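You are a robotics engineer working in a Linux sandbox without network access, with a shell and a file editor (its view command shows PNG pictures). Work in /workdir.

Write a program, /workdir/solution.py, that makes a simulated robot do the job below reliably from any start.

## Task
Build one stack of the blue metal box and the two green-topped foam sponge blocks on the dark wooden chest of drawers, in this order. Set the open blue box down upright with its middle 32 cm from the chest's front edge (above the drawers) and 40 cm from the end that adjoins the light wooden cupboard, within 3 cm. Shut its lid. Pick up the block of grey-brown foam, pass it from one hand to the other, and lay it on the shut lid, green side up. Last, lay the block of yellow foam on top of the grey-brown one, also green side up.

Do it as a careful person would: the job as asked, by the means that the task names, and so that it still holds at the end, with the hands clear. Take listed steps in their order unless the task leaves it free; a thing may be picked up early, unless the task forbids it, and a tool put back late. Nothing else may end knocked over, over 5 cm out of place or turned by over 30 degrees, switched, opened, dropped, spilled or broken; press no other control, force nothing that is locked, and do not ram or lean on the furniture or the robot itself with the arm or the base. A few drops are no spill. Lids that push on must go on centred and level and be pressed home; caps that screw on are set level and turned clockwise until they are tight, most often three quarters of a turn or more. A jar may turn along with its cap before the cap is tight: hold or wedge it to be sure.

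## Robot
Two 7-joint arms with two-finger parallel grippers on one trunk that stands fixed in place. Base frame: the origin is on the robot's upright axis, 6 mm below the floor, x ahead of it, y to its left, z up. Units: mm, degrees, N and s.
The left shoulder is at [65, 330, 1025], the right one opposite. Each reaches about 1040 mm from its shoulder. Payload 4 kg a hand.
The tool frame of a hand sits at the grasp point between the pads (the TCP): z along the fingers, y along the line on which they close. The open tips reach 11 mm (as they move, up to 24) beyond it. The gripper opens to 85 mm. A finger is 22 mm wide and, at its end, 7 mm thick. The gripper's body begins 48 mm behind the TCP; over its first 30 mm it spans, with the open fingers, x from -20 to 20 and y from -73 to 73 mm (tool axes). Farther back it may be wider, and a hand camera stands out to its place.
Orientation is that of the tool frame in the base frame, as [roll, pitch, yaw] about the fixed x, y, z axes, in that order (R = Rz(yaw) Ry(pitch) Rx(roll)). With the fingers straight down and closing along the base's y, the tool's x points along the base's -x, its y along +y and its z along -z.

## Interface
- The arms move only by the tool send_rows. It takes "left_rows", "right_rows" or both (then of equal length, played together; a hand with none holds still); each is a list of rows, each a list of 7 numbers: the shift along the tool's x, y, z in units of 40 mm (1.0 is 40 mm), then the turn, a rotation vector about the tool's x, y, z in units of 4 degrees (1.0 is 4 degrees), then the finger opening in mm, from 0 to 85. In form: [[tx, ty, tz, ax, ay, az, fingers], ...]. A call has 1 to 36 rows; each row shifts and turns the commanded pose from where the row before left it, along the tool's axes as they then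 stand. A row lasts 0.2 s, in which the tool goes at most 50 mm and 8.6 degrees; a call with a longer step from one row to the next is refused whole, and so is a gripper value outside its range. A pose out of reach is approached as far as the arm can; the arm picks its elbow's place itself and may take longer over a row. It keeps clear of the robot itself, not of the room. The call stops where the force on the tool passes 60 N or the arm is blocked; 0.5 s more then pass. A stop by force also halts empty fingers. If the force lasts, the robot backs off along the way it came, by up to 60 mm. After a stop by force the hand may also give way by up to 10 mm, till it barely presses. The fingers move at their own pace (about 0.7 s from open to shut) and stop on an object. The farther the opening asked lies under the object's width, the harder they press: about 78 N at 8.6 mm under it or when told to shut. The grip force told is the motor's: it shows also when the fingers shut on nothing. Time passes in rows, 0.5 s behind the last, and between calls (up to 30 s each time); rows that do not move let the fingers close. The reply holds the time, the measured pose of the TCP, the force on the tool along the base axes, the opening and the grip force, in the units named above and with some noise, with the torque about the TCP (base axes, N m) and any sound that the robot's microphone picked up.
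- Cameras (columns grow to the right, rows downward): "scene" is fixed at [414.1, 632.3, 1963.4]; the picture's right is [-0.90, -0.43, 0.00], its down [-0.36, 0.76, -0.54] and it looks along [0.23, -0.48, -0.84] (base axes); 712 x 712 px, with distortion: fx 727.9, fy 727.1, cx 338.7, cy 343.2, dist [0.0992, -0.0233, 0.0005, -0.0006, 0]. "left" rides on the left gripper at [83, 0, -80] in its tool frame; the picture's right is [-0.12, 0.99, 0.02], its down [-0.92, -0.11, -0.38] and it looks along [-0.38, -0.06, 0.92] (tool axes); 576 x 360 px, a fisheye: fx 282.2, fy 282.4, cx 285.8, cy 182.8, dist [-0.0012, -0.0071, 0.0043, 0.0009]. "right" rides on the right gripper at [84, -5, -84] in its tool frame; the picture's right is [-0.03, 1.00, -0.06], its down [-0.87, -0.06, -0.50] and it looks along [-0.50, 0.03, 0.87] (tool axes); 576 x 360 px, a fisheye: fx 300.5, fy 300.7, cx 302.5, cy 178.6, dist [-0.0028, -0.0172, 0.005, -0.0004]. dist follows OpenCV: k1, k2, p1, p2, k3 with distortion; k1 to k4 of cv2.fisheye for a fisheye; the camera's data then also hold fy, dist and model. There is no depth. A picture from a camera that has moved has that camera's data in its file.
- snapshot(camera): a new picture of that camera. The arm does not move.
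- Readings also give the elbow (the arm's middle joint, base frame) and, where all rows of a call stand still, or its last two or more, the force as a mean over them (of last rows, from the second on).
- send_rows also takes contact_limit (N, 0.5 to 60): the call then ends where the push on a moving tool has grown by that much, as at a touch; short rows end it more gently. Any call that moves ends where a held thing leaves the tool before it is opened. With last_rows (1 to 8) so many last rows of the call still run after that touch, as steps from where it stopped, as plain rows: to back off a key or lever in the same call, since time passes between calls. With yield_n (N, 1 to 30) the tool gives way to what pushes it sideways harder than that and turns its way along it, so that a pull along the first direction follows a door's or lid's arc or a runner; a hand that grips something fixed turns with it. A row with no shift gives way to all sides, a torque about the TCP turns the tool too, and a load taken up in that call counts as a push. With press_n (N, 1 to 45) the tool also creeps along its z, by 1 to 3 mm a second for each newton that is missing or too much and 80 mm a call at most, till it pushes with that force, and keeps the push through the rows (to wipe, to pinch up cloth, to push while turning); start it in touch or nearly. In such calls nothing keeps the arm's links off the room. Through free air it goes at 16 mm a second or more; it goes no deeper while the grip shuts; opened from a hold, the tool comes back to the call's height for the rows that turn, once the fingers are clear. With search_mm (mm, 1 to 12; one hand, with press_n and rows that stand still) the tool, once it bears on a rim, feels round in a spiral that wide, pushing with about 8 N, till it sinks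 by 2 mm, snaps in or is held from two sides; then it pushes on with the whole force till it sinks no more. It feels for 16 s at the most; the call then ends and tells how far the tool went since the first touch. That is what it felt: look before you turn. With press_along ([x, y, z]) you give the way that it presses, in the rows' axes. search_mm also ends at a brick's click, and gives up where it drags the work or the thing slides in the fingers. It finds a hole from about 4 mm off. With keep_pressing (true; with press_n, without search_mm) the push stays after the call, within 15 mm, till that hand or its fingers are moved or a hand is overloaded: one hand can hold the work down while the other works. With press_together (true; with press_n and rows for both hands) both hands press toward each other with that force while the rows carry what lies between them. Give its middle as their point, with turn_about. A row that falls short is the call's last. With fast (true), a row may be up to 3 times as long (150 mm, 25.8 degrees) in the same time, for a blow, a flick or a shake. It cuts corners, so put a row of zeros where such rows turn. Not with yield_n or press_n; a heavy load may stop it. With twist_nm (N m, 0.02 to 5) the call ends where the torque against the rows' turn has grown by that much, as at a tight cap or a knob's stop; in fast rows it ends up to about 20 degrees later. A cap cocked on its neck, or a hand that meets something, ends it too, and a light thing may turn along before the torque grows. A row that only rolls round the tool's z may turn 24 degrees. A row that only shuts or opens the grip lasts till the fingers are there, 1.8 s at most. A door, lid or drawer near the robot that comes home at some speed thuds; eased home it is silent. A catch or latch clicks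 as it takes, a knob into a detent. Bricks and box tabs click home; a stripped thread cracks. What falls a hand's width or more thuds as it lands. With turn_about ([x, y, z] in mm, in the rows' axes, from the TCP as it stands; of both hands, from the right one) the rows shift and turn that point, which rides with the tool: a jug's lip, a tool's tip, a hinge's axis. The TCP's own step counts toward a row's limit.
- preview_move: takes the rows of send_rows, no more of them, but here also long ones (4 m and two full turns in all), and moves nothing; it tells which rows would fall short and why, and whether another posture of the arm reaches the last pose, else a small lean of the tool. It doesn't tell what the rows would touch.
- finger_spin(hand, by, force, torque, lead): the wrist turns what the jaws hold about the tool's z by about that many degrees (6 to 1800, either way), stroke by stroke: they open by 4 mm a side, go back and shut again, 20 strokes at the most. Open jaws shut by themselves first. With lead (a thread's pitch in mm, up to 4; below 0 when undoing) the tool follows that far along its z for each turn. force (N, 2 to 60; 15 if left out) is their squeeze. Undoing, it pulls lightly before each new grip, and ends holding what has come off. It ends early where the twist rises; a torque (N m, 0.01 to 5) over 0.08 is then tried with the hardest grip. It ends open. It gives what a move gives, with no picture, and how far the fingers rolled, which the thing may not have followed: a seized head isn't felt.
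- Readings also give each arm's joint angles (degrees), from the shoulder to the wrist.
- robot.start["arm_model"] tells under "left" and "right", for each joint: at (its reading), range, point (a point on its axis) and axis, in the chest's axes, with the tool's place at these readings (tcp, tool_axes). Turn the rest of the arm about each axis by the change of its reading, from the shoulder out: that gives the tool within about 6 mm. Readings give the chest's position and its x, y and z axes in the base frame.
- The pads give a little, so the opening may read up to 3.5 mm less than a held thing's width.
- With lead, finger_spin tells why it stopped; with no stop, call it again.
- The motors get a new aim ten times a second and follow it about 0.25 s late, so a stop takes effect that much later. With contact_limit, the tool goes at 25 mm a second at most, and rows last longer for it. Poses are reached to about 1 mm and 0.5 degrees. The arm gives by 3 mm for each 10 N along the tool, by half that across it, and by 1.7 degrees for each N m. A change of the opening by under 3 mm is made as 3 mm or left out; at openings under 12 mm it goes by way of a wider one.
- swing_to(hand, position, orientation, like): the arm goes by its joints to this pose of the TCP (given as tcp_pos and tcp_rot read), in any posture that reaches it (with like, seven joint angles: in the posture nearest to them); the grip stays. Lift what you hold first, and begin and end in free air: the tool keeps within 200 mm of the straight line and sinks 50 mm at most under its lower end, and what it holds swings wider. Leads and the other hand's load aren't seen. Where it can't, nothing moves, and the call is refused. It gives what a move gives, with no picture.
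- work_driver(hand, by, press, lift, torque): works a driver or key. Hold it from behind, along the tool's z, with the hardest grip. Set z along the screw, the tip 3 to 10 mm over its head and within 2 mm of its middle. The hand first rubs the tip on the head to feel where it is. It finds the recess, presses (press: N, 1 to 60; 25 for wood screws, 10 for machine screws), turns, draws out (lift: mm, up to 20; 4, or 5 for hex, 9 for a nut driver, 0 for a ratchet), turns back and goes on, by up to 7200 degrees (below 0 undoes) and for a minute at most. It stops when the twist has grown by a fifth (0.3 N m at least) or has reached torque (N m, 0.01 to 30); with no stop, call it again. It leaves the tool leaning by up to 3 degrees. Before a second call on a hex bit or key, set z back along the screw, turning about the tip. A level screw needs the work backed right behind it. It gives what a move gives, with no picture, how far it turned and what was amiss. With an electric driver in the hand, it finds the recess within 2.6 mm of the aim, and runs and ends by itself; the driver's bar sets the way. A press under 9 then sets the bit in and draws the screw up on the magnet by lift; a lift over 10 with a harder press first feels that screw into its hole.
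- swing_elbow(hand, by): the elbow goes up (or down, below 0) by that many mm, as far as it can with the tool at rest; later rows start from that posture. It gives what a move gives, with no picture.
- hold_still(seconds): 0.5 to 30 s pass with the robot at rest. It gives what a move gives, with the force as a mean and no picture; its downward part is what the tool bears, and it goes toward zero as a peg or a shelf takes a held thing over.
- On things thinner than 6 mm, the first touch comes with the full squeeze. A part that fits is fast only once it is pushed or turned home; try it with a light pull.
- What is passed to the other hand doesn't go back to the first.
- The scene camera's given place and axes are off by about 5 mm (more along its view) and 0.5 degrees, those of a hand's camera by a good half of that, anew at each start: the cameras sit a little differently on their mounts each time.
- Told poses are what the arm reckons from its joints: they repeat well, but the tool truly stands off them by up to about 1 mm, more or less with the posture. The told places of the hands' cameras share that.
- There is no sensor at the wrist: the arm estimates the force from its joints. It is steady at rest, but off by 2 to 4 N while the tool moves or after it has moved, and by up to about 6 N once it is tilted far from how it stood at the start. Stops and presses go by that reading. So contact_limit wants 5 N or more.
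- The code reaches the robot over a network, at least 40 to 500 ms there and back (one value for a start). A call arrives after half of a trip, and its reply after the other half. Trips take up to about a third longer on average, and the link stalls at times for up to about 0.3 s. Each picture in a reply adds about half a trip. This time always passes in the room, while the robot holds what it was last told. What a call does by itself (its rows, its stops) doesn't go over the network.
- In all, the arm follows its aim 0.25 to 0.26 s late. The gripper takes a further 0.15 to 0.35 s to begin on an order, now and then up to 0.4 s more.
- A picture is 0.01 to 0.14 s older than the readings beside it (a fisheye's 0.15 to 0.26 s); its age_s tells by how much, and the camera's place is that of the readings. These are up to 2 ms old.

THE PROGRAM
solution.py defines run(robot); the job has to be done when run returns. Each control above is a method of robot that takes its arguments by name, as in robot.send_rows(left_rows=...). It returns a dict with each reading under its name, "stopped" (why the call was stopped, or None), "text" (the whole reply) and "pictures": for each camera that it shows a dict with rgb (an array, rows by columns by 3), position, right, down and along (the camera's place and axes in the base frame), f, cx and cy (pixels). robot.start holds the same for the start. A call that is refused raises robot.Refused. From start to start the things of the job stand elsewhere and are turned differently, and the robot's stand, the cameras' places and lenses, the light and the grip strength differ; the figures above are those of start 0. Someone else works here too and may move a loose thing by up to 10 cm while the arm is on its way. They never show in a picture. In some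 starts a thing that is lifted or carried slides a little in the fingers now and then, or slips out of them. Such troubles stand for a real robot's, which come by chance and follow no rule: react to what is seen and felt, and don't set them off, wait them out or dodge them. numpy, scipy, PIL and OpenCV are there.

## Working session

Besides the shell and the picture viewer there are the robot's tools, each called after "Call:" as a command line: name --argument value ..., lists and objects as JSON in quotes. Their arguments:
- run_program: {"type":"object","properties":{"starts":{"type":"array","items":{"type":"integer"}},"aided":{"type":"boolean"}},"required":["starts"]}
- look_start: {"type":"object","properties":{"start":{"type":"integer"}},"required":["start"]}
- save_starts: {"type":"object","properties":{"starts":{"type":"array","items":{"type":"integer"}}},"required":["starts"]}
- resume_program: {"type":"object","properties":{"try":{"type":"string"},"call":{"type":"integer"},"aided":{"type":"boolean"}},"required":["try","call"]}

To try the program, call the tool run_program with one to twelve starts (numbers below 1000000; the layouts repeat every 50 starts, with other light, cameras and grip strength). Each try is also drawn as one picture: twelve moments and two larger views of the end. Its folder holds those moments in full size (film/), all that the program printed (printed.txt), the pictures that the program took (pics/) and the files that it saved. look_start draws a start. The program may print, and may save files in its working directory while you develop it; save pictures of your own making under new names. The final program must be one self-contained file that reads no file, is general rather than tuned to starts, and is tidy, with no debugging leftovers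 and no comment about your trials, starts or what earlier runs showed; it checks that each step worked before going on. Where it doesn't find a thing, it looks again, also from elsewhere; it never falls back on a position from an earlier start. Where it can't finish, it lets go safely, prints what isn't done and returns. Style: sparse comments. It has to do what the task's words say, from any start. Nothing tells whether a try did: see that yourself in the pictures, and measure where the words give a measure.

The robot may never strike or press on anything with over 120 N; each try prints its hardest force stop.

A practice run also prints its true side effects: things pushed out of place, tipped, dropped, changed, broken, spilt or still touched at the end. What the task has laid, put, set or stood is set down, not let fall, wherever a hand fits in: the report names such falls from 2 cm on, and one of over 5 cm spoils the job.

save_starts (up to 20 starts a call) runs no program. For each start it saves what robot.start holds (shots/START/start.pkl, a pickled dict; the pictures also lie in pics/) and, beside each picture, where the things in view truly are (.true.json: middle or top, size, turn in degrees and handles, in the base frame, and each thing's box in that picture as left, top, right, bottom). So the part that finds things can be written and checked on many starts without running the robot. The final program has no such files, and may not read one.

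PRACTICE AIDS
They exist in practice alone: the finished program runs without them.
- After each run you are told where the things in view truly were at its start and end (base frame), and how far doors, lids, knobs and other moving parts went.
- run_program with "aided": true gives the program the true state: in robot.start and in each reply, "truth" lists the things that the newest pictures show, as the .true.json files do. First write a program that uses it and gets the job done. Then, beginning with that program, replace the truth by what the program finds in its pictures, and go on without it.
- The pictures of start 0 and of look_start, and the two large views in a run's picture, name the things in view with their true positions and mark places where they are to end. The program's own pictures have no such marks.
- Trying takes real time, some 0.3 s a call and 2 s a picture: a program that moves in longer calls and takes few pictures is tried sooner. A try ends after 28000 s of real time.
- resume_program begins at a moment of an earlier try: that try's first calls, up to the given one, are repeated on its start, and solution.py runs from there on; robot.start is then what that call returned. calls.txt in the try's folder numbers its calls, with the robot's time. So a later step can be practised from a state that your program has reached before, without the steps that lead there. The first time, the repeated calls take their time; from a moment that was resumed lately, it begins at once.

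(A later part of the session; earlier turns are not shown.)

```bash
cd /workdir && cat dev/p1_geometry.py dev/p2_vision.py
```

```text
"""Place the open cash box, shut it, and stack the grey-brown and the yellow sponge on its lid.

Lengths are in mm and angles in degrees, in the base frame unless a Frame says otherwise.
"""
from collections import Counter
from dataclasses import dataclass, replace
from functools import cached_property
from itertools import product

import cv2
import numpy as np
from scipy.ndimage import gaussian_filter1d, maximum_filter1d
from scipy.optimize import least_squares
from scipy.spatial.distance import cdist
from scipy.spatial.transform import Rotation

GOAL_FROM_FRONT, GOAL_FROM_END, GOAL_TOLERANCE = 320.0, 400.0, 30.0
WIDE_OPEN = 105.0

X, Y, UP = np.eye(3)
SIDE = {"left": 1, "right": -1}
OTHER = {"left": "right", "right": "left"}


class Setback(Exception):
    """A step went otherwise than planned; it may be tried again after a fresh look."""


# ---------------------------------------------------------------- geometry

def norm(v):
    return float(np.linalg.norm(v))


def unit(v):
    return np.asarray(v, float) / norm(v)


def sin(angle):
    return np.sin(np.radians(angle))


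def cos(angle):
    return np.cos(np.radians(angle))


def wrap(angle, period=360):
    return (angle + period / 2) % period - period / 2


def heading(angle):
    return np.array([cos(angle), sin(angle), 0.0])


def bearing(v):
    return float(np.degrees(np.arctan2(v[1], v[0])))


def turn(axis, angle):
    return cv2.Rodrigues(unit(axis) * np.radians(angle))[0]


def rotation_vector(matrix):
    return Rotation.from_matrix(matrix).as_rotvec(degrees=True)


def pointing(yaw, tilt):
    """Tool axes, camera on top, with the fingers tilted from straight down toward yaw."""
    return turn(UP, yaw) @ turn(Y, -tilt) @ turn(X, 180)


class Frame:
    def __init__(self, p, R=np.eye(3)):
        self.p, self.R = np.array(p, float), np.array(R, float)
        self.x, self.y, self.z = self.R.T

    def __matmul__(self, other):
        return Frame(self.p + self.R @ other.p, self.R @ other.R)

    def inverse(self):
        return Frame(-self.R.T @ self.p, self.R.T)

    def world(self, points):
        return self.p + np.asarray(points, float) @ self.R.T

    def local(self, points):
        return (np.asarray(points, float) - self.p) @ self.R

    def moved(self, shift):
        return Frame(self.p + shift, self.R)

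    def angle_to(self, other):
        return norm(rotation_vector(self.R.T @ other.R))

    def toward(self, other, part):
        step = Rotation.from_rotvec(part * rotation_vector(self.R.T @ other.R), degrees=True)
        return Frame(self.p + part * (other.p - self.p), self.R @ step.as_matrix())

    @property
    def yaw(self):
        return bearing(self.x)


def level(p, yaw):
    return Frame(p, turn(UP, yaw))


QUADRANTS = np.repeat([[1, 1], [-1, 1], [-1, -1], [1, -1]], 3, axis=0)
ARCS = QUADRANTS * np.tile([[1, 0], [0.72, 0.72], [0, 1]], (4, 1))


def rounded_block(size_x, size_y, radius, *layers):
    """Corner points of a block with rounded upright edges; a layer is a height and an inset."""
    rings = [(QUADRANTS * (np.array([size_x, size_y]) / 2 - radius - inset) + ARCS * radius, z) for z, inset in layers]
    return np.vstack([np.column_stack([ring, np.full(len(ring), z)]) for ring, z in rings])


def distance_to_block(points, frame, low, high):
    local = frame.local(points)
    outside = np.maximum(np.asarray(low) - local, local - np.asarray(high))
    return np.linalg.norm(np.maximum(outside, 0), axis=-1) + np.minimum(outside.max(axis=-1), 0)


@dataclass
class Chest:
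    """Origin: top front corner next to the cupboard; x runs to the back, -y along the front."""
    frame: Frame

    def spot(self, from_front, from_end, height=0.0, yaw=0.0):
        return self.frame @ level([from_front, -from_end, height], yaw)

    @property
    def top(self):
        return self.frame.p[2]

    @property
    def goal(self):
        return self.spot(GOAL_FROM_FRONT, GOAL_FROM_END)

    def blocks(self):
        """Room left to the wall, the fan in the far corner and the things on the cupboard."""
        return [(self.frame, [480, -1500, 0], [900, 900, 900]), (self.frame, [230, -1100, 0], [600, -640, 410]),
                (self.frame, [20, 40, 0], [600, 900, 250])]


@dataclass
class Box:
    """Origin: middle of the bottom; x runs from the lock to the hinge. Sizes are first guesses."""
    frame: Frame
    length: float = 250.0
    width: float = 168.0
    height: float = 53.0
    angle: float = WIDE_OPEN

    @property
    def lid_height(self):
        return 0.53 * self.height

    @property
    def shut_height(self):
        return self.height + 1 + self.lid_height

    def lid(self, angle=None):
        """Frame on the hinge that turns with the lid; the lid lies along its -x."""
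        hinge = [self.width / 2 + 2, 0, self.height + 1]
        return self.frame @ Frame(hinge, turn(Y, self.angle if angle is None else angle))

    def solids(self):
        body = rounded_block(self.width, self.length, 7, (2, 7), (self.height, 0))
        lid = rounded_block(self.width, self.length, 7, (0, 0), (self.lid_height - 2, 4))
        return [self.frame.world(body), self.lid().world(lid - (self.width / 2 + 2) * X)]

    def blocks(self):
        x, y = self.width / 2, self.length / 2
        key = (self.frame, [-x - 38, -16, 0], [-x, 16, 42])
        lid = (self.lid(), [-2 * x - 10, -y, 0], [0, y, self.lid_height])
        return [(self.frame, [-x, -y, 0], [x, y, self.height]), key, lid]


@dataclass
class Sponge:
    """Origin: its middle; x runs along its length and z out of the green side."""
    frame: Frame
    length: float = 91.0
    width: float = 61.0
    thickness: float = 33.0

    @property
    def half(self):
        return np.array([self.length, self.width, self.thickness]) / 2

    def solids(self):
        top = self.thickness / 2
        return [self.frame.world(rounded_block(self.length, self.width, 7, (top - 5, 0), (top, 0)))]

    def blocks(self):
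        return [(self.frame, -self.half, self.half)]

    def balls(self):
        radius = self.thickness / 2
        middles = list(product(*(np.linspace(-1, 1, 3) * (size - radius + 3) for size in self.half[:2]), [0]))
        return np.column_stack([self.frame.world(middles), np.full(len(middles), radius)])


# ---------------------------------------------------------------- seeing

@dataclass
class Blob:
    outline: np.ndarray
    middle: np.ndarray
    area: float


class View:
    """One picture with its camera. Outlines and middles of its blobs are unit rays."""

    def __init__(self, picture, hidden=(), on_hand=False):
        u, _, vt = np.linalg.svd(np.column_stack([picture[k] for k in ("right", "down", "along")]))
        self.frame = Frame(picture["position"], u @ vt)
        self.focal = np.array([picture["f"], picture.get("fy", picture["f"])], float)
        self.centre = np.array([picture["cx"], picture["cy"]], float)
        self.dist = np.array(picture.get("dist", np.zeros(5)), float)
        self.fisheye = picture.get("model") == "fisheye"
        self.on_hand = on_hand
        rgb = np.asarray(picture["rgb"], np.float32)
        self.log = np.log(cv2.GaussianBlur(rgb, (0, 0), 0.9) + 8)
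        self.usable = np.zeros(rgb.shape[:2], np.uint8)
        self.usable[2:-2, 2:-2] = 1
        if self.fisheye:
            black = cv2.morphologyEx((rgb.max(axis=2) < 6).astype(np.uint8), cv2.MORPH_OPEN, np.ones((5, 5)))
            self.usable[cv2.dilate(black, np.ones((9, 9))) > 0] = 0
        for *middle, radius in hidden:
            ball = self.frame.local(middle)
            if ball[2] > radius + 0.25 * norm(ball):
                pixels = 3 + self.focal[0] * (radius + 2.5) / norm(ball)
                cv2.circle(self.usable, self.project([middle])[0].astype(int).tolist(), int(pixels), 0, -1)

    def error(self, distance):
        return 2.5 + 0.005 * distance if self.on_hand else 5 + 0.008 * distance

    def project(self, points):
        c = self.frame.local(points)
        if not self.fisheye:
            c[..., 2] = np.maximum(c[..., 2], 0.8 * np.hypot(c[..., 0], c[..., 1]))
            flat = cv2.projectPoints(c.reshape(-1, 3), np.zeros(3), np.zeros(3), np.eye(3), self.dist)[0]
            return flat.reshape(*c.shape[:-1], 2) * self.focal + self.centre
        radius = np.hypot(c[..., 0], c[..., 1]) + 1e-9
        angle = np.minimum(np.arctan2(radius, c[..., 2]), 1.5)
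        bent = angle * np.polyval([*self.dist[3::-1], 1], angle ** 2)
        return c[..., :2] * (bent / radius)[..., None] * self.focal + self.centre

    def rays(self, pixels):
        flat = ((np.asarray(pixels, float) - self.centre) / self.focal).reshape(-1, 1, 2)
        undistort = cv2.fisheye.undistortPoints if self.fisheye else cv2.undistortPoints
        rays = np.column_stack([undistort(flat, np.eye(3), self.dist)[:, 0], np.ones(len(flat))])
        return rays / np.linalg.norm(rays, axis=1, keepdims=True) @ self.frame.R.T

    def colours(self, points):
        """Log colours at a grid of points; NaN where the picture doesn't show them."""
        pixels = self.project(points).astype(np.float32)
        values = cv2.remap(self.log, pixels, None, cv2.INTER_LINEAR)
        values[cv2.remap(self.usable, pixels, None, cv2.INTER_NEAREST) == 0] = np.nan
        return values

    def at_height(self, ray, z):
        return self.frame.p + ray * (z - self.frame.p[2]) / min(ray[2], -0.05)

    @cached_property
    def blue(self):
        r, g, b = np.moveaxis(self.log, 2, 0)
        strength = np.minimum(b - r - 0.33, 1.6 * (b - g - 0.2))
        # The outer walls mirror the wood, so they are only a little bluer than their surroundings.
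        near = cv2.dilate(cv2.erode(strength, np.ones((3, 3))), np.ones((15, 15))) > 0
        ground = cv2.erode(cv2.GaussianBlur(b - r, (0, 0), 2), np.ones((17, 17)))
        return self.regions((strength > 0) | near & (b - r > np.maximum(ground + 0.33, -0.1)), strength > 0.12)

    @cached_property
    def green(self):
        r, g, b = np.moveaxis(self.log, 2, 0)
        strength = np.min([g - r, g - b + 0.1, g - (r + b) / 2], axis=0)
        return self.regions(strength > 0.11, strength > 0.17)

    def regions(self, mask, sure):
        mask = cv2.morphologyEx(mask.astype(np.uint8), cv2.MORPH_CLOSE, np.ones((3, 3)))
        mask = cv2.morphologyEx(mask, cv2.MORPH_OPEN, cv2.getStructuringElement(cv2.MORPH_ELLIPSE, (5, 5)))
        count, labels, stats, middles = cv2.connectedComponentsWithStats(mask)
        blobs = []
        for k in range(1, count):
            area = stats[k, cv2.CC_STAT_AREA]
            if area < 120 or sure[labels == k].mean() < 0.3:
                continue
            contours = cv2.findContours((labels == k).astype(np.uint8), cv2.RETR_EXTERNAL, cv2.CHAIN_APPROX_NONE)[0]
            edge = max(contours, key=len)[:, 0]
            edge = edge[::max(1, len(edge) // 110)]
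            edge = edge[self.usable[edge[:, 1], edge[:, 0]] > 0]
            if len(edge) >= 12:
                blobs.append(Blob(self.rays(edge), self.rays(middles[k])[0], area / self.focal.prod()))
        return sorted(blobs, key=lambda blob: -blob.area)


class Sighting:
    """Blobs of one view, laid out in mm on a plane through the thing that faces the camera."""

    def __init__(self, view, blobs, middle):
        self.view, self.blobs = view, blobs
        self.distance = norm(middle - view.frame.p)
        z = unit(middle - view.frame.p)
        x = unit(np.cross(view.frame.y, z))
        self.frame = Frame(view.frame.p, np.column_stack([x, np.cross(z, x), z]))
        self.outline = self.flatten(view.frame.p + self.distance * np.vstack([b.outline for b in blobs]))
        self.area = sum(b.area for b in blobs) * self.distance ** 2
        self.shift = np.zeros(2)

    def flatten(self, points):
        c = self.frame.local(points)
        return c[:, :2] / np.maximum(c[:, 2:], 5.0) * self.distance

    def hull(self, solid):
        flat = self.flatten(solid)
        return flat[cv2.convexHull(flat.astype(np.float32), returnPoints=False)[:, 0]]

    def gaps(self, solids):
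        """Signed distance of each outline point from the silhouette of the convex solids."""
        gaps = []
        for solid in solids:
            hull = self.hull(solid)
            normals = (np.roll(hull, -1, axis=0) - hull)[:, ::-1] * [1, -1]
            normals /= np.linalg.norm(normals, axis=1, keepdims=True) + 1e-12
            gaps.append(((self.outline + self.shift) @ normals.T - (hull * normals).sum(axis=1)).max(axis=1))
        return np.min(gaps, axis=0)

    def agreement(self, solids):
        return float(np.mean(np.abs(self.gaps(solids)) < 2.5 + 0.002 * self.distance))

    def coverage(self, solid):
        return self.area / cv2.contourArea(self.hull(solid).astype(np.float32))


def sightings_near(views, colour, solids, within):
    middle = np.vstack(solids).mean(axis=0)
    sightings = []
    for view in views:
        blobs = [b for b in getattr(view, colour) if b.middle @ unit(middle - view.frame.p) > 0.5
                 and np.median(Sighting(view, [b], middle).gaps(solids)) < within]
        if blobs:
            sightings.append(Sighting(view, [b for b in blobs if b.area > 0.25 * blobs[0].area], middle))
    return sightings


def fit(build, spreads, sightings, shape=lambda thing: thing.solids()):
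    """Fit build(changes) to the outlines; each camera may be off by its usual error.

    Returns the thing and the share of the outlines that it explains."""
    spreads = np.array(spreads, float)
    n = len(spreads)

    def residuals(values, scale):
        solids = shape(build(values[:n] * spreads))
        parts = [values]
        for sighting, shift in zip(sightings, values[n:].reshape(-1, 2)):
            sighting.shift = shift * sighting.view.error(sighting.distance)
            gaps = sighting.gaps(solids) / (1 + 0.001 * sighting.distance)
            parts.append(0.6 * scale * np.sign(gaps) * np.sqrt(np.log1p((gaps / scale) ** 2)))
        return np.concatenate(parts)

    values = np.zeros(n + 2 * len(sightings))
    for scale in (10.0, 1.2):
        values = least_squares(residuals, values, args=(scale,), max_nfev=25, ftol=1e-4).x
    residuals(values, 1.0)
    thing = build(values[:n] * spreads)
    return thing, float(np.mean([s.agreement(shape(thing)) for s in sightings]))


def fit_box(views, guess, height_spread=0.5, size_spread=0.003):
    def build(d):
        frame = level(guess.frame.p + d[:3], guess.frame.yaw + d[3])
        size = np.array([guess.length, guess.width + d[5], guess.height + d[6]]) * (1 + d[4])
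        # Past upright, the lid's own weight holds it at its stop.
        angle = guess.angle + d[7]
        return Box(frame, *size, angle if angle < 90 else WIDE_OPEN)

    sightings = sightings_near(views, "blue", guess.solids(), 60)
    if not sightings:
        return guess, 0.0
    spreads = [60, 60, height_spread, 25, size_spread, 60 * size_spread, 50 * size_spread, 15]
    return fit(build, spreads, sightings)


def search_box(views, model, **spreads):
    """Best fit to the large blue blobs, whatever the box's turn and the lid's angle."""
    best = (model, 0.0)
    blobs = [(view, blob) for rank in (0, 1) for view in views for blob in view.blue[rank:rank + 1]]
    for yaw, angle, (view, blob) in product((model.frame.yaw, -35, 35), (WIDE_OPEN, 0, 60), blobs):
        middle = view.at_height(blob.middle, model.frame.p[2] + 65) - 65 * UP
        if blob.area * norm(middle - view.frame.p) ** 2 > 0.3 * model.length * model.width:
            guess = replace(model, frame=level(middle - 0.4 * angle * heading(yaw), yaw), angle=angle)
            best = max(best, fit_box(views, guess, **spreads), key=lambda result: result[1])
        if best[1] > 0.85:
            break
    return best


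def fit_sponge(sightings, guess, shifts=(40, 40, 2), turns=(0.1, 0.1, 40), size_spread=0.3):
    def build(d):
        change = Frame(d[:3], Rotation.from_rotvec(d[3:6], degrees=True).as_matrix())
        return replace(guess, frame=guess.frame @ change, length=guess.length + d[6], width=guess.width + d[7])

    if not sightings:
        return guess, 0.0
    return fit(build, [*shifts, *turns, size_spread, size_spread], sightings)


def yellowness(sightings, sponge):
    """How much more green than blue the foam on the visible sides is; None if no side shows."""
    values, weights = [], []
    for sighting, axis, sign in product(sightings, (0, 1), (1, -1)):
        view, grid = sighting.view, np.zeros((4, 12, 3))
        grid[..., axis] = sign * sponge.half[axis]
        grid[..., 1 - axis] = np.linspace(-0.7, 0.7, 12) * sponge.half[1 - axis]
        grid[..., 2] = np.linspace(-9, 2, 4)[:, None]
        points = sponge.frame.world(grid) - sighting.frame.R[:, :2] @ sighting.shift
        to_camera = view.frame.p - points.mean(axis=(0, 1))
        pixels = sign * sponge.frame.R[:, axis] @ unit(to_camera) * 24 * view.focal[0] / norm(to_camera)
        r, g, b = np.moveaxis(view.colours(points), 2, 0)
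        foam = (g - r < 0.15) & (b - r < 0.15)
        if pixels > 2.5 and foam.sum() > 12:
            values.append(np.median((g - b)[foam]))
            weights.append(pixels ** 2 * foam.mean())
    return float(np.average(values, weights=weights)) if values else None


def search_sponges(views, heights):
    """Sponges that two views or more show green side up on one of the heights, each with its sightings."""
    candidates = []
    for view, z in product(views, heights):
        for blob in view.green[:5]:
            outline = np.array([view.at_height(ray, z + 30) for ray in blob.outline])
            (x, y), (a, b), yaw = cv2.minAreaRect(outline[:, :2].astype(np.float32))
            if not (55 < max(a, b) < 135 and min(a, b) > 35):
                continue
            guess = Sponge(level([x, y, z + 16], yaw if a > b else yaw + 90))
            sightings = sightings_near(views, "green", guess.solids(), 22)
            sponge, _ = fit_sponge(sightings, guess, (40, 40, 3), (3, 3, 40), 1)
            solids = sponge.solids()
            merit = sum(s.agreement(solids) * min(1, s.coverage(solids[0]) + 0.1)
                        - 0.05 * (norm(s.shift) / s.view.error(s.distance)) ** 2 for s in sightings)
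            candidates.append((merit - 0.02 * abs(sponge.frame.p[2] - z - 16), sponge, sightings))
    found, used = [], set()
    for merit, sponge, sightings in sorted(candidates, key=lambda candidate: -candidate[0]):
        blobs = {id(blob) for sighting in sightings for blob in sighting.blobs}
        if merit > 1.4 and not blobs & used:
            found.append((sponge, sightings))
            used |= blobs
    return found


def steepest_rise(views, frame, across, along, cues):
    """Where along the frame's x the cues (mixes of the log colours) rise most, on lines along its y."""
    a, b = np.meshgrid(across, along, indexing="ij")
    points = frame.world(np.stack([a, b, 0 * a], axis=-1))
    colours = np.hstack([view.colours(points) for view in views])
    slopes = np.tanh(gaussian_filter1d(colours @ np.transpose(cues), 1.5, axis=0, order=1)).mean(axis=2)
    rise = np.nansum(slopes, axis=1) / (np.isfinite(slopes).sum(axis=1) + 0.2 * len(along))
    return float(rise.max()), float(across[rise.argmax()])


def find_chest(front_views, end_view, top):
    """The chest's edges, from views down on its front and one down on the gap to the cupboard."""
    redness, lightness = np.array([33.0, -33.0, 0.0]), np.full(3, 2.2)
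    dark_wood = [redness, -2 * lightness]
    foot = np.array([*end_view.frame.p[:2], top])
    across, along, yaw = np.arange(-260.0, 60), np.arange(-720.0, -50, 8), 0.0
    for turns in (np.arange(-16, 16.1, 0.5), np.arange(-0.5, 0.6, 0.1)):
        rise, offset, yaw = max((*steepest_rise(front_views, level(foot, angle), across, along, dark_wood), angle)
                                for angle in yaw + turns)
    if rise < 0.12:
        raise Setback("the chest's front edge doesn't show")
    front = level(foot + offset * heading(yaw), yaw)

    sideways, along = front @ level([0, 0, 0], 90), np.arange(-440.0, -25, 4)
    rise, cupboard = steepest_rise([end_view], sideways, np.arange(-200.0, 200), along, [lightness])
    if rise < 0.2:
        raise Setback("the cupboard's edge doesn't show")
    _, end = steepest_rise([end_view], sideways, cupboard + np.arange(-36.0, -10), along, [-redness])
    return Chest(front.moved(end * front.y))
```

```bash
cd /workdir && cat dev/p3_rig.py; cat dev/build.sh dev/brief.sh; cat t9.py
```

```text
# ---------------------------------------------------------------- the arms

UPPER_ARM, FOREARM, WRIST_TO_TCP = 420.8, 314.4, 309.5
FOLDED, STRETCHED = 270.0, 720.0
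JOINT_LIMITS = np.array([175, 126, 175, 145, 150, 117, 175])
OPEN = 85.0


def shoulder(hand):
    return np.array([60.0, 330.0 * SIDE[hand], 1025.0])


def stretch(hand, tool):
    return norm(tool.p - WRIST_TO_TCP * tool.z - shoulder(hand))


def within_reach(hand, tool, margin):
    """The pose, raised or drawn toward the shoulder until the arm is neither folded nor stretched."""
    while stretch(hand, tool) < FOLDED + 3 * margin:
        tool = tool.moved(10 * UP)
    inward = unit((shoulder(hand) - tool.p + WRIST_TO_TCP * tool.z) * [1, 1, 0])
    nearer = (tool.moved(shift * inward) for shift in range(0, 400, 5))
    return next((pose for pose in nearer if stretch(hand, pose) < STRETCHED - margin), tool)


def euler_zyz(matrix):
    """Both sets of angles about z, y and z again that make up the rotation."""
    first, last = bearing(matrix[:, 2]), bearing(matrix[2] * [-1, 1, 0])
    middle = np.degrees(np.arccos(np.clip(matrix[2, 2], -1, 1)))
    return [(first, middle, last), (wrap(first + 180), -middle, wrap(last + 180))]


def postures(hand, tool, before):
    """Strain and joint angles of the easiest elbow-up posture that follows on from the ones before.

    There is one for either bend of the wrist."""
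    side, span = SIDE[hand], stretch(hand, tool)
    best = [(np.inf, None)] * 2
    if not FOLDED < span < STRETCHED:
        return best
    line = (tool.p - WRIST_TO_TCP * tool.z - shoulder(hand)) / span
    along = (UPPER_ARM ** 2 - FOREARM ** 2 + span ** 2) / (2 * span * UPPER_ARM)
    bend = np.degrees(np.arccos((span ** 2 - UPPER_ARM ** 2 - FOREARM ** 2) / (2 * UPPER_ARM * FOREARM)))
    for swivel in np.arange(-30, 46, 15) + 0.1:
        upper = along * line + np.sqrt(1 - along ** 2) * turn(line, -side * swivel) @ unit(UP - line * line[2])
        hinge = unit(np.cross(upper, line))
        elbow = np.column_stack([np.cross(hinge, upper), hinge, upper])
        root = min(euler_zyz(elbow), key=lambda angles: abs(angles[2]) + 120 * (angles[1] < 0))
        for k, wrist in enumerate(euler_zyz((elbow @ turn(Y, bend)).T @ tool.R @ turn(UP, 180))):
            joints = np.array([*root, bend, *wrist]) * [-side, 1, side, 1, side, 1, side]
            if before[k][1] is not None:
                joints[6] += 360 * round((before[k][1] - joints)[[4, 6]].sum() / 360)
            strain = np.sum((joints / JOINT_LIMITS) ** 8) + (swivel / 100) ** 2 + 0.3 * (span / STRETCHED) ** 30
            if strain < best[k][0]:
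                best[k] = (float(strain), joints)
    return best


def posture(hand, tools):
    """Worst strain along the poses (1 or more is out of range), and the joint angles to begin with."""
    steps = [postures(hand, tools[0], [(0, None)] * 2)]
    for last, tool in zip(tools, tools[1:]):
        if last.angle_to(tool) > 80:
            steps.append(postures(hand, within_reach(hand, last.toward(tool, 0.5), 10), steps[-1]))
        steps.append(postures(hand, tool, steps[-1]))
    return min(((max(strain for strain, _ in bend), bend[0][1]) for bend in zip(*steps)), key=lambda bend: bend[0])


def fingertip(opening):
    """How far the tips reach beyond the TCP."""
    return np.sqrt(57 ** 2 - (opening / 2 - 5) ** 2) - 32


def hand_balls(tool, opening):
    """Balls (x, y, z, radius) that fill out the fingers, the gripper, its camera and the wrist."""
    pad, tip = opening / 2, fingertip(opening)
    links = [[(0, 0, -92, 40), (0, 0, -WRIST_TO_TCP, 54)], [(-38, 0, -100, 24), (86, 0, -96, 26)],
             [(55, -25, -150, 25), (55, 25, -150, 25)]]
    for x, s in product((-7, 7), (-1, 1)):
        knuckle = (x, s * (pad + 20), tip - 50, 11)
        links += [[(x, s * (pad + 4), tip - 4, 5), (x, s * (pad + 7), tip - 36, 7)],
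                  [(x, s * (pad + 7), tip - 36, 7), knuckle], [knuckle, (x, s * 56, -88, 12)],
                  [(x, s * (pad + 7), tip - 44, 11), (x, s * 13, -76, 12)]]
    balls = np.vstack([np.linspace(a, b, 7) for a, b in links])
    return np.column_stack([tool.world(balls[:, :3]), balls[:, 3]])


def clearance(balls, blocks):
    return min(float((distance_to_block(balls[:, :3], *block) - balls[:, 3]).min()) for block in blocks)


def distance_between(balls, others):
    return float((cdist(balls[:, :3], others[:, :3]) - balls[:, 3:] - others[:, 3]).min())


class Rig:
    """The robot's controls in terms of poses. Rows go on from the last aim, which is kept here."""

    def __init__(self, robot):
        self.robot, self.reply = robot, robot.start
        self.aim = {hand: self.pose(hand) for hand in SIDE}
        self.opening = dict.fromkeys(SIDE, OPEN)
        self.mount = {hand: self.pose(hand).inverse() @ View(robot.start["pictures"][hand]).frame for hand in SIDE}
        self.clicks = 0

    def call(self, control, **arguments):
        self.reply = control(**arguments)
        self.clicks += any(line.startswith("heard") and "click" in line for line in self.reply["text"].splitlines())
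        return not self.reply["stopped"]

    def reading(self, hand, name):
        return np.array(self.reply[f"{hand}_{name}"], float)

    def pose(self, hand):
        axes = Rotation.from_euler("xyz", self.reading(hand, "tcp_rot"), degrees=True).as_matrix()
        return Frame(self.reading(hand, "tcp_pos"), axes)

    def is_at(self, hand, tool):
        return norm(self.pose(hand).p - tool.p) < 14 and self.pose(hand).angle_to(tool) < 7

    def push(self, hand, along):
        """The force that the hand reads as its push along a direction in the tool's axes."""
        return float(-self.reading(hand, "force") @ self.pose(hand).R @ along)

    def balls(self, hand):
        tool = self.pose(hand)
        joints = [tool.p - WRIST_TO_TCP * tool.z, self.reading(hand, "elbow"), shoulder(hand)]
        arm = [np.linspace([*a, 55], [*b, 55], 8) for a, b in zip(joints, joints[1:])]
        return np.vstack([hand_balls(tool, min(OPEN, self.reading(hand, "grip_width"))), *arm])

    def look(self, *cameras):
        self.call(self.robot.hold_still, seconds=0.5)
        hidden = np.vstack([self.balls(hand) for hand in SIDE])
        return [View(self.robot.snapshot(camera=camera)["pictures"][camera], hidden, camera in SIDE)
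                for camera in cameras]

    def viewpoint(self, hand, place, yaw, tilt):
        """The tool's pose with its camera at a place, looking tilted from straight down toward yaw."""
        mount = self.mount[hand]
        axes = pointing(yaw, tilt + np.degrees(np.arctan2(-mount.z[0], mount.z[2])))
        return within_reach(hand, Frame(place - axes @ mount.p, axes), 10)

    def rows(self, paths, step, angle):
        rows = {f"{hand}_rows": [] for hand in paths}
        for legs in zip(*(zip([self.aim[hand], *path], path) for hand, path in paths.items())):
            count = 1 + int(max(max(norm(b.p - a.p) / step, a.angle_to(b) / angle) for a, b in legs))
            for hand, (a, b) in zip(paths, legs):
                for k in range(count):
                    change = a.toward(b, k / count).inverse() @ a.toward(b, (k + 1) / count)
                    row = np.r_[change.p / 40, rotation_vector(change.R) / 4, self.opening[hand]]
                    rows[f"{hand}_rows"].append(row.tolist())
        return rows

    def reaches(self, paths):
        return "would fall short" not in self.robot.preview_move(**self.rows(paths, 150, 40))["text"]

    def follow(self, paths, step=36.0, loaded=False, **options):
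        """Lead the hands along their lists of poses together. False if something stopped them.

        A loaded hand stands off its aim, so its reading isn't taken for the new aim."""
        rows = self.rows(paths, step, 8)
        arrived = all(self.call(self.robot.send_rows, **{key: rows[key][k:k + 36] for key in rows}, **options)
                      for k in range(0, max(map(len, rows.values())), 36))
        for hand, path in paths.items():
            self.aim[hand] = path[-1] if loaded and arrived else self.pose(hand)
        return arrived

    def move(self, paths, step=36.0, **options):
        if not self.follow(paths, step, **options):
            raise Setback(f"a move was {self.reply['stopped']}")
        for hand, path in paths.items():
            if not self.is_at(hand, path[-1]):
                raise Setback(f"the {hand} hand didn't get to its aim")

    def press(self, hand, force, path):
        """Bear down with a force along the path; returns the height of the TCP at its end."""
        self.follow({hand: path}, step=2, press_n=force, press_along=(-UP @ path[0].R).tolist())
        return self.pose(hand).p[2]

    def fingers(self, hands, opening):
        self.opening.update(dict.fromkeys(hands, float(opening)))
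        self.call(self.robot.send_rows, **{f"{hand}_rows": [[0, 0, 0, 0, 0, 0, float(opening)]] * 3 for hand in hands})

    def swing(self, hand, tool, later=()):
        """Go by the joints to a pose in free air, in a posture that also suits the later poses."""
        _, joints = posture(hand, [tool, *later])
        if joints is None:
            raise Setback(f"a place is out of the {hand} hand's reach")
        orientation = Rotation.from_matrix(tool.R).as_euler("xyz", degrees=True)
        for tries_left in (2, 1, 0):
            try:
                arrived = self.call(self.robot.swing_to, hand=hand, position=tool.p.tolist(),
                                    orientation=orientation.tolist(), like=joints.tolist())
                break
            except self.robot.Refused:
                if not tries_left:
                    raise
        self.aim[hand] = self.pose(hand)
        if not arrived:
            raise Setback(f"a swing was {self.reply['stopped']}")


cd /workdir; cat dev/p1_geometry.py dev/p2_vision.py dev/p3_rig.py dev/p4_job.py > dev/lib.py; cat dev/lib.py dev/devwrap.py > solution.py; python3 -c "import solution" && wc -l dev/lib.py
# usage: brief.sh run-prefix : the notable lines of each log
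for d in /workdir/runs/$1*; do echo -n "$(basename $d): "; grep -h "^choice\|Setback\|look again\|heard\|REFUSED\|PREVIEW\|STOP" $d/log.txt | grep -v "feel_top\|lower_lid.*STOP" | sed 's/ t[0-9]* / /; s/send_ //; s/ | [lr] \[.*//; s/: the force on the tool changed.*got/ touch/; s/; the commanded.*//; s/  */ /g; s/choice //; s/lower_lid<shut_lid heard: //' | cut -c1-130 | tr '\n' ';'; echo " min fits: $(grep -h '^fitbox' $d/log.txt | cut -d' ' -f2 | sort | head -2 | tr '\n' ' ') / $(grep -h '^fitsponge' $d/log.txt | cut -d' ' -f2 | sort | head -1)"; donecat: t9.py: No such file or directory
```

```bash
cd /workdir && sed -n 1,380p dev/p4_job.py
```

```text
# ---------------------------------------------------------------- the job

WALL_JAWS, RIM_JAWS, SPONGE_JAWS = 44.0, 28.0, 42.0
HANDLE_HEIGHT = 7.5
TIPPED = 62.0
ROUNDS = 16


def wall_grip(box, hand, tilt, back):
    """Tool pose in the box's frame that takes a side wall, leaning with the wall's taper."""
    side = SIDE[hand]
    under_rim = np.interp(tilt, [40, 60], [12, 5])
    return Frame([back, side * (box.length / 2 - 3), box.height - under_rim], turn(X, -side * 6.5) @ pointing(0, tilt))


def sponge_grip(tilt, from_middle):
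    """Tool pose in a sponge's frame, across its -x half. A tilt below 0 puts the camera outboard."""
    return Frame([-from_middle, 0, 11], pointing(0 if tilt >= 0 else 180, tilt))


def hovering(hand, tool):
    """Where the hand stops above a grip for a last look."""
    return within_reach(hand, tool.moved(80 * UP - 45 * tool.z), 0)


def poke(hand, point):
    """Tool pose in which the shut fingers touch a level surface at the point."""
    yaw = bearing(point - shoulder(hand))
    tools = [Frame(point, pointing(yaw, tilt)) @ Frame([11, 0, -fingertip(0)]) for tilt in (20, 30, 40, 50)]
    return next((tool for tool in tools if stretch(hand, tool) < STRETCHED - 50), tools[-1])


@dataclass
class LidGrip:
    """Tool poses at the lid's front wall, with one finger above the other and the camera outboard."""
    box: Box
    hand: str
    skew: float

    def pose(self, angle, on_lid, on_tool):
        side, pitch = SIDE[self.hand], np.interp(angle, [40, TIPPED, WIDE_OPEN], [35, 27, 17])
        yaw = -side * self.skew * np.interp(angle, [30, WIDE_OPEN], [0, 1])
        axes = self.box.frame.R @ turn(Y, pitch) @ pointing(yaw, 90) @ turn(UP, -90 * side)
        point = self.box.lid(angle).world([-self.box.width - 2 - on_lid[0], 62 * side, on_lid[1]])
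        return Frame(point - axes @ [0, side * on_tool[0], on_tool[1]], axes)

    def over(self, angle, gap=0.0, beyond_rim=14.0):
        """The upper fingertip stands by gap off the outside of the wall."""
        return self.pose(angle, (gap, beyond_rim), (RIM_JAWS / 2, fingertip(RIM_JAWS)))

    def under(self, angle, opening, from_tip):
        """The rim lies on the lower pad."""
        return self.pose(angle, (0, 0), (-opening / 2, fingertip(opening) - from_tip))

    def on_top(self, angle):
        """The shut fingers lie on the edge between the wall and the top."""
        return self.pose(angle, (-3, self.box.lid_height - 2), (-7, fingertip(0) - 14))

    def stages(self):
        angle = self.box.angle
        return [self.over(angle, 10, -70), self.over(angle), self.over(TIPPED), self.under(0, 66, -25)]


class Job:
    def __init__(self, robot):
        self.rig = Rig(robot)
        self.troubles = (Setback, robot.Refused)
        self.chest = None
        self.box = None
        self.sponges = {}
        self.box_put = None
        self.lid_home = False
        self.keeper = None
        self.passed = False
        self.held = {}
        self.tries = Counter()
        self.grips_tried = []
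        self.bad_spots = []

    # -------- getting about

    def rest(self, hand):
        """Clear of the work, with the camera taking in the whole top of the chest."""
        x, y, z = self.chest.spot(-130, GOAL_FROM_END, 490).p if self.chest else (400, 0, 1350)
        return self.rig.viewpoint(hand, np.array([x, 0.4 * y + 250 * SIDE[hand], z]), 0, 33)

    def gate(self, hand, tool):
        """A pose high up in front of everything, from which the hand comes straight to its work."""
        x, y, _ = self.chest.frame.local(tool.p)
        outward = heading(bearing(tool.p - shoulder(hand)))
        upright = turn(np.cross(UP, outward), min(0, np.degrees(np.arcsin(tool.z @ outward))))
        return within_reach(hand, Frame(self.chest.frame.world([min(x, 80), y, 290]), upright @ tool.R), 20)

    def approach(self, paths):
        """Bring the hands to the first of their poses, once all of them are known to be in reach."""
        self.withdraw(*(hand for hand in SIDE if hand not in paths and hand not in self.held))
        for hand, path in paths.items():
            self.rig.swing(hand, self.gate(hand, path[0]), path)
        if not self.rig.reaches(paths):
            raise Setback("the way planned is out of reach")
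        self.rig.move({hand: path[:1] for hand, path in paths.items()})

    def withdraw(self, *hands):
        rig = self.rig
        low = [hand for hand in hands if self.chest and rig.pose(hand).p[2] < self.chest.top + 250]
        if low:
            clear = {hand: within_reach(hand, rig.pose(hand).moved(40 * UP - 25 * rig.pose(hand).z), 0) for hand in low}
            rig.follow({hand: [tool, self.gate(hand, tool)] for hand, tool in clear.items()})
        for hand in sorted(hands, key=lambda hand: SIDE[hand] * rig.pose(hand).p[1]):
            rest = self.rest(hand)
            if norm(rig.pose(hand).p - rest.p) > 5 or rig.pose(hand).angle_to(rest) > 3:
                rig.swing(hand, rest)

    def obstacles(self, *but):
        things = {"box": self.box, "room": self.chest, **self.sponges}
        return [block for name, thing in things.items() if name not in but for block in thing.blocks()]

    # -------- looking

    def survey(self, thorough):
        """Find all things anew, with further pictures from elsewhere as long as one is missing."""
        self.withdraw(*SIDE)
        self.rig.fingers(SIDE, OPEN)
        self.sponges, views = {}, []
        looks = [lambda: self.rig.look(*SIDE), lambda: self.rig.look("scene"), self.look_closer]
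        while looks:
            views += looks.pop(0)()
            if thorough and looks:
                continue
            try:
                self.find_box(views)
                if self.chest is None:
                    views += self.measure_chest()
                return self.find_sponges(views)
            except Setback:
                if not looks:
                    raise

    def look_closer(self):
        spot = self.chest.spot(40, 110, 430) if self.chest else level([520, 260, 1330], 0)
        self.tries["look"] += 1
        return self.look_down(spot.moved(50 * (1 - self.tries["look"] % 3) * spot.y), 6)

    def look_down(self, spot, tilt):
        """Pictures from above: the left camera at the spot, the right one farther along the chest."""
        places = {"left": spot.p, "right": spot.p - 460 * spot.y}
        self.rig.move({hand: [self.rig.viewpoint(hand, places[hand], spot.yaw, tilt)] for hand in SIDE})
        return self.rig.look(*SIDE)

    def measure_chest(self):
        self.tries["chest"] += 1
        back = 150 - 30 * ((self.tries["chest"] - 1) % 3)
        front_views = self.look_down(level(self.box.frame.p + [-back, 165, 410], 0), -12)
        chest = find_chest(front_views, front_views[0], self.box.frame.p[2])
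        box_views = self.look_down(chest.spot(105, 6, 410), 22)
        views = front_views + box_views
        top = self.feel_top(chest, views)
        guess = replace(self.box, frame=level([*self.box.frame.p[:2], top], self.box.frame.yaw))
        box, score = fit_box(box_views, guess, height_spread=0.5, size_spread=0.03)
        if score < 0.65:
            raise Setback("the box doesn't show well")
        self.box, self.chest = box, find_chest(front_views, box_views[0], top)
        return views

    def feel_top(self, chest, views):
        things = [view.at_height(ray, chest.top + 30) for view in views for blob in view.green for ray in blob.outline]
        things = np.vstack([*things, *self.box.solids()])
        spots = [chest.spot(x, y).p for x, y in product((240, 300), (470, 530, 410))]
        spot = max(spots, key=lambda p: min(90, cdist([p[:2]], things[:, :2]).min()))
        rig, tool, origin = self.rig, poke("right", spot), self.rig.aim["right"]
        rig.fingers(["right"], 0)
        rig.move({"right": [tool.moved(30 * UP)]})
        rig.follow({"right": [tool.moved(-25 * UP)]}, step=3, contact_limit=6)
        felt = rig.press("right", 8, [rig.aim["right"]] * 10) - tool.p[2]
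        rig.follow({"right": [tool.moved(60 * UP), origin]})
        if abs(felt) > 23:
            raise Setback("the chest's top isn't felt where it is seen")
        return chest.top + felt

    def find_box(self, views):
        if self.chest is None:
            model = Box(level(shoulder("left") - 160 * UP, 0))
            box, score = search_box(views, model, height_spread=60, size_spread=0.02)
        else:
            model = replace(self.box, frame=level([*self.box.frame.p[:2], self.chest.top], self.box.frame.yaw))
            box, score = fit_box(views, model)
            if score < 0.8:
                other, other_score = search_box(views, model)
                box, score = (other, other_score) if other_score > score + 0.05 else (box, score)
        if score < 0.55:
            raise Setback("the box isn't found")
        self.box = box

    def box_again(self):
        box, score = fit_box(self.rig.look(*SIDE), self.box)
        if score < 0.5 or norm(box.frame.p - self.box.frame.p) > 20 or box.frame.angle_to(self.box.frame) > 5:
            raise Setback("the box isn't where it was")
        self.box = replace(box, frame=box.frame.toward(self.box.frame, 0.2))

    def find_sponges(self, views):
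        lid = self.box.shut_height + 0.7 * HANDLE_HEIGHT
        bases = self.chest.top + np.array([0, lid] if self.box.angle < 20 else [0])
        heights = np.r_[bases, bases + Sponge.thickness]
        found = []
        for sponge, sightings in search_sponges(views, heights):
            layer = np.abs(heights + sponge.thickness / 2 - sponge.frame.p[2]).argmin()
            error = (sponge.frame.p[2] - heights[layer] - sponge.thickness / 2) * UP
            pile = [sponge.frame.moved(-k * sponge.thickness * sponge.frame.z) for k in range(1 + layer // len(bases))]
            for frame in pile:
                colour = yellowness(sightings, replace(sponge, frame=frame))
                if colour is not None:
                    found.append((colour, replace(sponge, frame=frame.moved(-error))))
        found.sort(key=lambda item: item[0])
        if len(found) != 2 or found[1][0] - found[0][0] < 0.12:
            raise Setback("the two sponges aren't found")
        self.sponges = {"grey": found[0][1], "yellow": found[1][1]}

    def box_error(self):
        return (self.box.frame.p - self.chest.goal.p) * [1, 1, 0]

    def undone(self):
        """The steps that remain according to the last survey, each with its words."""
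        steps = [(self.place_box, "the box isn't at its place"), (self.shut_lid, "the lid isn't shut"),
                 (self.lay_grey, "the grey-brown sponge isn't passed over and laid on the lid"),
                 (self.lay_yellow, "the yellow sponge isn't laid on the grey-brown one")]
        done = [False] * 4
        if self.chest:
            done[0] = norm(self.box_error()) < GOAL_TOLERANCE - (14 if self.box.angle > 90 else 10)
            done[1] = self.lid_home and self.box.angle < 20
        if self.sponges:
            grey, yellow = (self.box.frame.local(self.sponges[name].frame.p) for name in ("grey", "yellow"))
            done[2] = self.passed and norm(grey[:2]) < 42 and abs(grey[2] - self.box.shut_height - 21) < 15
            done[3] = norm((yellow - grey)[:2]) < 20 and abs(yellow[2] - grey[2] - Sponge.thickness) < 15
        return [step for step, is_done in zip(steps, done) if not is_done]

    # -------- the box

    def plan_wall_grip(self, hand, frames):
        options = []
        for tilt, back in product(range(25, 61, 5), (30, 10, -20, -40)):
            grip = wall_grip(self.box, hand, tilt, back)
            if tilt <= 45 or back < 0:
                strain, _ = posture(hand, [frame @ grip for frame in frames])
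                room = clearance(hand_balls(frames[0] @ grip, WALL_JAWS), self.obstacles("box"))
                cost = strain + abs(tilt - 40) / 200 + (30 - back) / 250 - min(room, 0) / 60
                options.append((cost if strain < 1 else np.inf, grip))
        cost, grip = min(options, key=lambda option: option[0])
        return grip if cost < np.inf else None

    def place_box(self):
        goal = self.chest.goal
        if self.box.angle < 20:
            return self.press_lid(-self.box_error())
        if self.box.angle < 90:
            return self.shut_lid()
        for name, sponge in self.sponges.items():
            if clearance(sponge.balls(), replace(self.box, frame=goal, length=self.box.length + 60).blocks()) < 8:
                return self.set_aside(name)
        # A box that only one hand reaches is first slid toward its place.
        for part in (1, 0.7, 0.4):
            target = self.box.frame.toward(goal, part)
            grips = {hand: self.plan_wall_grip(hand, [self.box.frame, self.box.frame.moved(45 * UP),
                                                      target.moved(45 * UP)]) for hand in SIDE}
            if any(grips.values()):
                return self.carry_box({hand: grip for hand, grip in grips.items() if grip}, target)
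        raise Setback("the box is out of reach")

    def carry_box(self, grips, target):
        def holding(*frames):
            return {hand: [within_reach(hand, frame @ grip, -8) for frame in frames] for hand, grip in grips.items()}

        rig, hover = self.rig, Frame([-35, 0, 60])
        rig.fingers(grips, WALL_JAWS)
        self.approach(holding(self.box.frame @ hover, self.box.frame, target))
        self.box_again()
        start = self.box.frame
        rig.move(holding(start @ Frame([-10, 0, 42])))
        rig.move(holding(start), step=10, contact_limit=10)
        rig.fingers(grips, 0)
        try:
            if not all(1 < rig.reading(hand, "grip_width") < 9 for hand in grips):
                raise Setback("a wall of the box isn't between the fingers")
            swept = [block for part in np.linspace(0, 1, 12)
                     for block in replace(self.box, frame=start.toward(target, part)).blocks()]
            free = min(clearance(sponge.balls(), swept) for sponge in self.sponges.values()) > 8
            lift = UP * (0 if len(grips) < 2 else 17 if free else 44)
            if not (rig.follow(holding(start.moved(lift)), step=6, loaded=True)
                    and rig.follow(holding(target.moved(lift)), step=14, loaded=True)):
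                raise Setback("the box slipped")
        finally:
            down = {hand: [rig.aim[hand].moved(((start @ grip).p[2] - rig.aim[hand].p[2]) * UP)]
                    for hand, grip in grips.items()}
            rig.follow(down, step=4, loaded=True)
            rig.fingers(grips, WALL_JAWS)
            rig.follow({hand: [within_reach(hand, rig.aim[hand].moved(target.R @ hover.p), -8)] for hand in grips})
        self.box_put = target

    def shut_lid(self):
        clicks = self.rig.clicks
        if self.box.angle > 90:
            self.lower_lid()
            self.lid_home = self.rig.clicks > clicks
        elif self.box.angle > 20:
            self.push_lid()
        else:
            self.press_lid(np.zeros(3))

    def plan_lid_grip(self, poses):
        grip = min((LidGrip(self.box, hand, skew) for hand, skew in product(SIDE, (0, 6, 12, 18))),
                   key=lambda g: posture(g.hand, poses(g))[0] + g.skew / 100 + self.tries["lid", g.hand, g.skew])
        self.tries["lid", grip.hand, grip.skew] += 1
        return grip

    def lower_lid(self):
        """Draw the lid past upright under the upper fingertip, then ease it down on the lower pad."""
        grip = self.plan_lid_grip(LidGrip.stages)
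        rig, hand = self.rig, grip.hand
        rig.fingers([hand], RIM_JAWS)
        self.approach({hand: grip.stages()})
        self.box_again()
        if self.box_put and norm(self.box_put.p - self.box.frame.p) < 12:
            self.box = replace(self.box, frame=self.box.frame.toward(self.box_put, 0.5))
        grip, angle = replace(grip, box=self.box), self.box.angle
        along = np.array([0, -SIDE[hand] * cos(22), sin(22)])
        try:
            rig.move({hand: [grip.over(angle, 11, -12)]})
            rig.move({hand: [grip.over(angle, 11)]}, step=6, contact_limit=8)
            idle = rig.push(hand, along)
            if rig.follow({hand: [grip.over(angle, -16)]}, step=2, contact_limit=6):
                raise Setback("the lid isn't felt")
        except Setback:
            rig.follow({hand: [rig.aim[hand] @ Frame([0, 0, -80])]}, step=10)
            raise
        felt = rig.aim[hand].p - grip.over(angle).p
        # Past upright the push has a level share that would shift the box, so it is eased there.
        for angles, force in ((np.r_[[angle] * 3, np.linspace(angle, 82, 12)], 9), (np.linspace(82, TIPPED, 12), 5)):
            arc = [grip.over(a).moved(felt) for a in angles]
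            rig.follow({hand: arc}, loaded=True, press_n=max(1.0, force + idle), press_along=along.tolist())
        rig.opening[hand] = 38
        rig.follow({hand: [rig.aim[hand].moved(8 * UP)]}, step=3)
        rig.follow({hand: [grip.under(a, 38, 24) for a in np.linspace(TIPPED - 12, 41, 5)]}, step=6)
        rig.opening[hand] = 66
        rig.follow({hand: [grip.under(a, 66, np.interp(a, [8, 34], [13, 24])) for a in np.linspace(35, 8, 13)]}, step=7)
        edge = grip.under(0, 66, 0).moved(9 * UP)
        rig.follow({hand: [edge.moved(inside * self.box.frame.x) for inside in (9, -22)]}, step=2)
        rig.follow({hand: [edge.moved(-50 * self.box.frame.x)]})
        self.box = replace(self.box, angle=0.0)

    def push_lid(self):
        """Push a lid that has stayed part way open down from above."""
        angles = np.linspace(self.box.angle, 4, 14)
        grip = self.plan_lid_grip(lambda g: [g.on_top(angles[0]), g.on_top(angles[-1])])
        arc = [grip.on_top(angle) for angle in angles]
        above = arc[0].moved(25 * UP)
        self.rig.fingers([grip.hand], 0)
        self.approach({grip.hand: [above.moved(-50 * above.z), above, *arc]})
        self.rig.follow({grip.hand: [above, *arc]}, step=10, contact_limit=25)

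    def press_lid(self, shift):
        """Press the lid home; the fingertips then slide the shut box by the shift."""
        rig, box, hand = self.rig, self.box, self.nearer_hand(self.box.frame.p)
        tools = [poke(hand, box.frame.world([-40, aside * SIDE[hand], box.shut_height])) for aside in (0, 75, -75)]
        tool = max(tools, key=lambda t: min(10, clearance(hand_balls(t, 0), self.obstacles("box"))))
        rig.fingers([hand], 0)
        self.approach({hand: [tool.moved(70 * UP), tool]})
        rig.follow({hand: [tool.moved(-10 * UP)]}, step=4, contact_limit=8)
        gap = rig.press(hand, 16 if self.lid_home else 45, [rig.aim[hand]] * 12) - tool.p[2]
        end = rig.aim[hand].moved(shift)
        for _ in range(3):
            if norm((end.p - rig.aim[hand].p)[:2]) > 4:
                rig.press(hand, 16, [end])
        rig.follow({hand: [end.moved(70 * UP)]}, step=15)
        if abs(gap) > 7:
            raise Setback("the lid isn't felt at its shut height")
        self.lid_home = True

    @staticmethod
    def nearer_hand(point):
        return min(SIDE, key=lambda hand: norm(point - shoulder(hand)))
```

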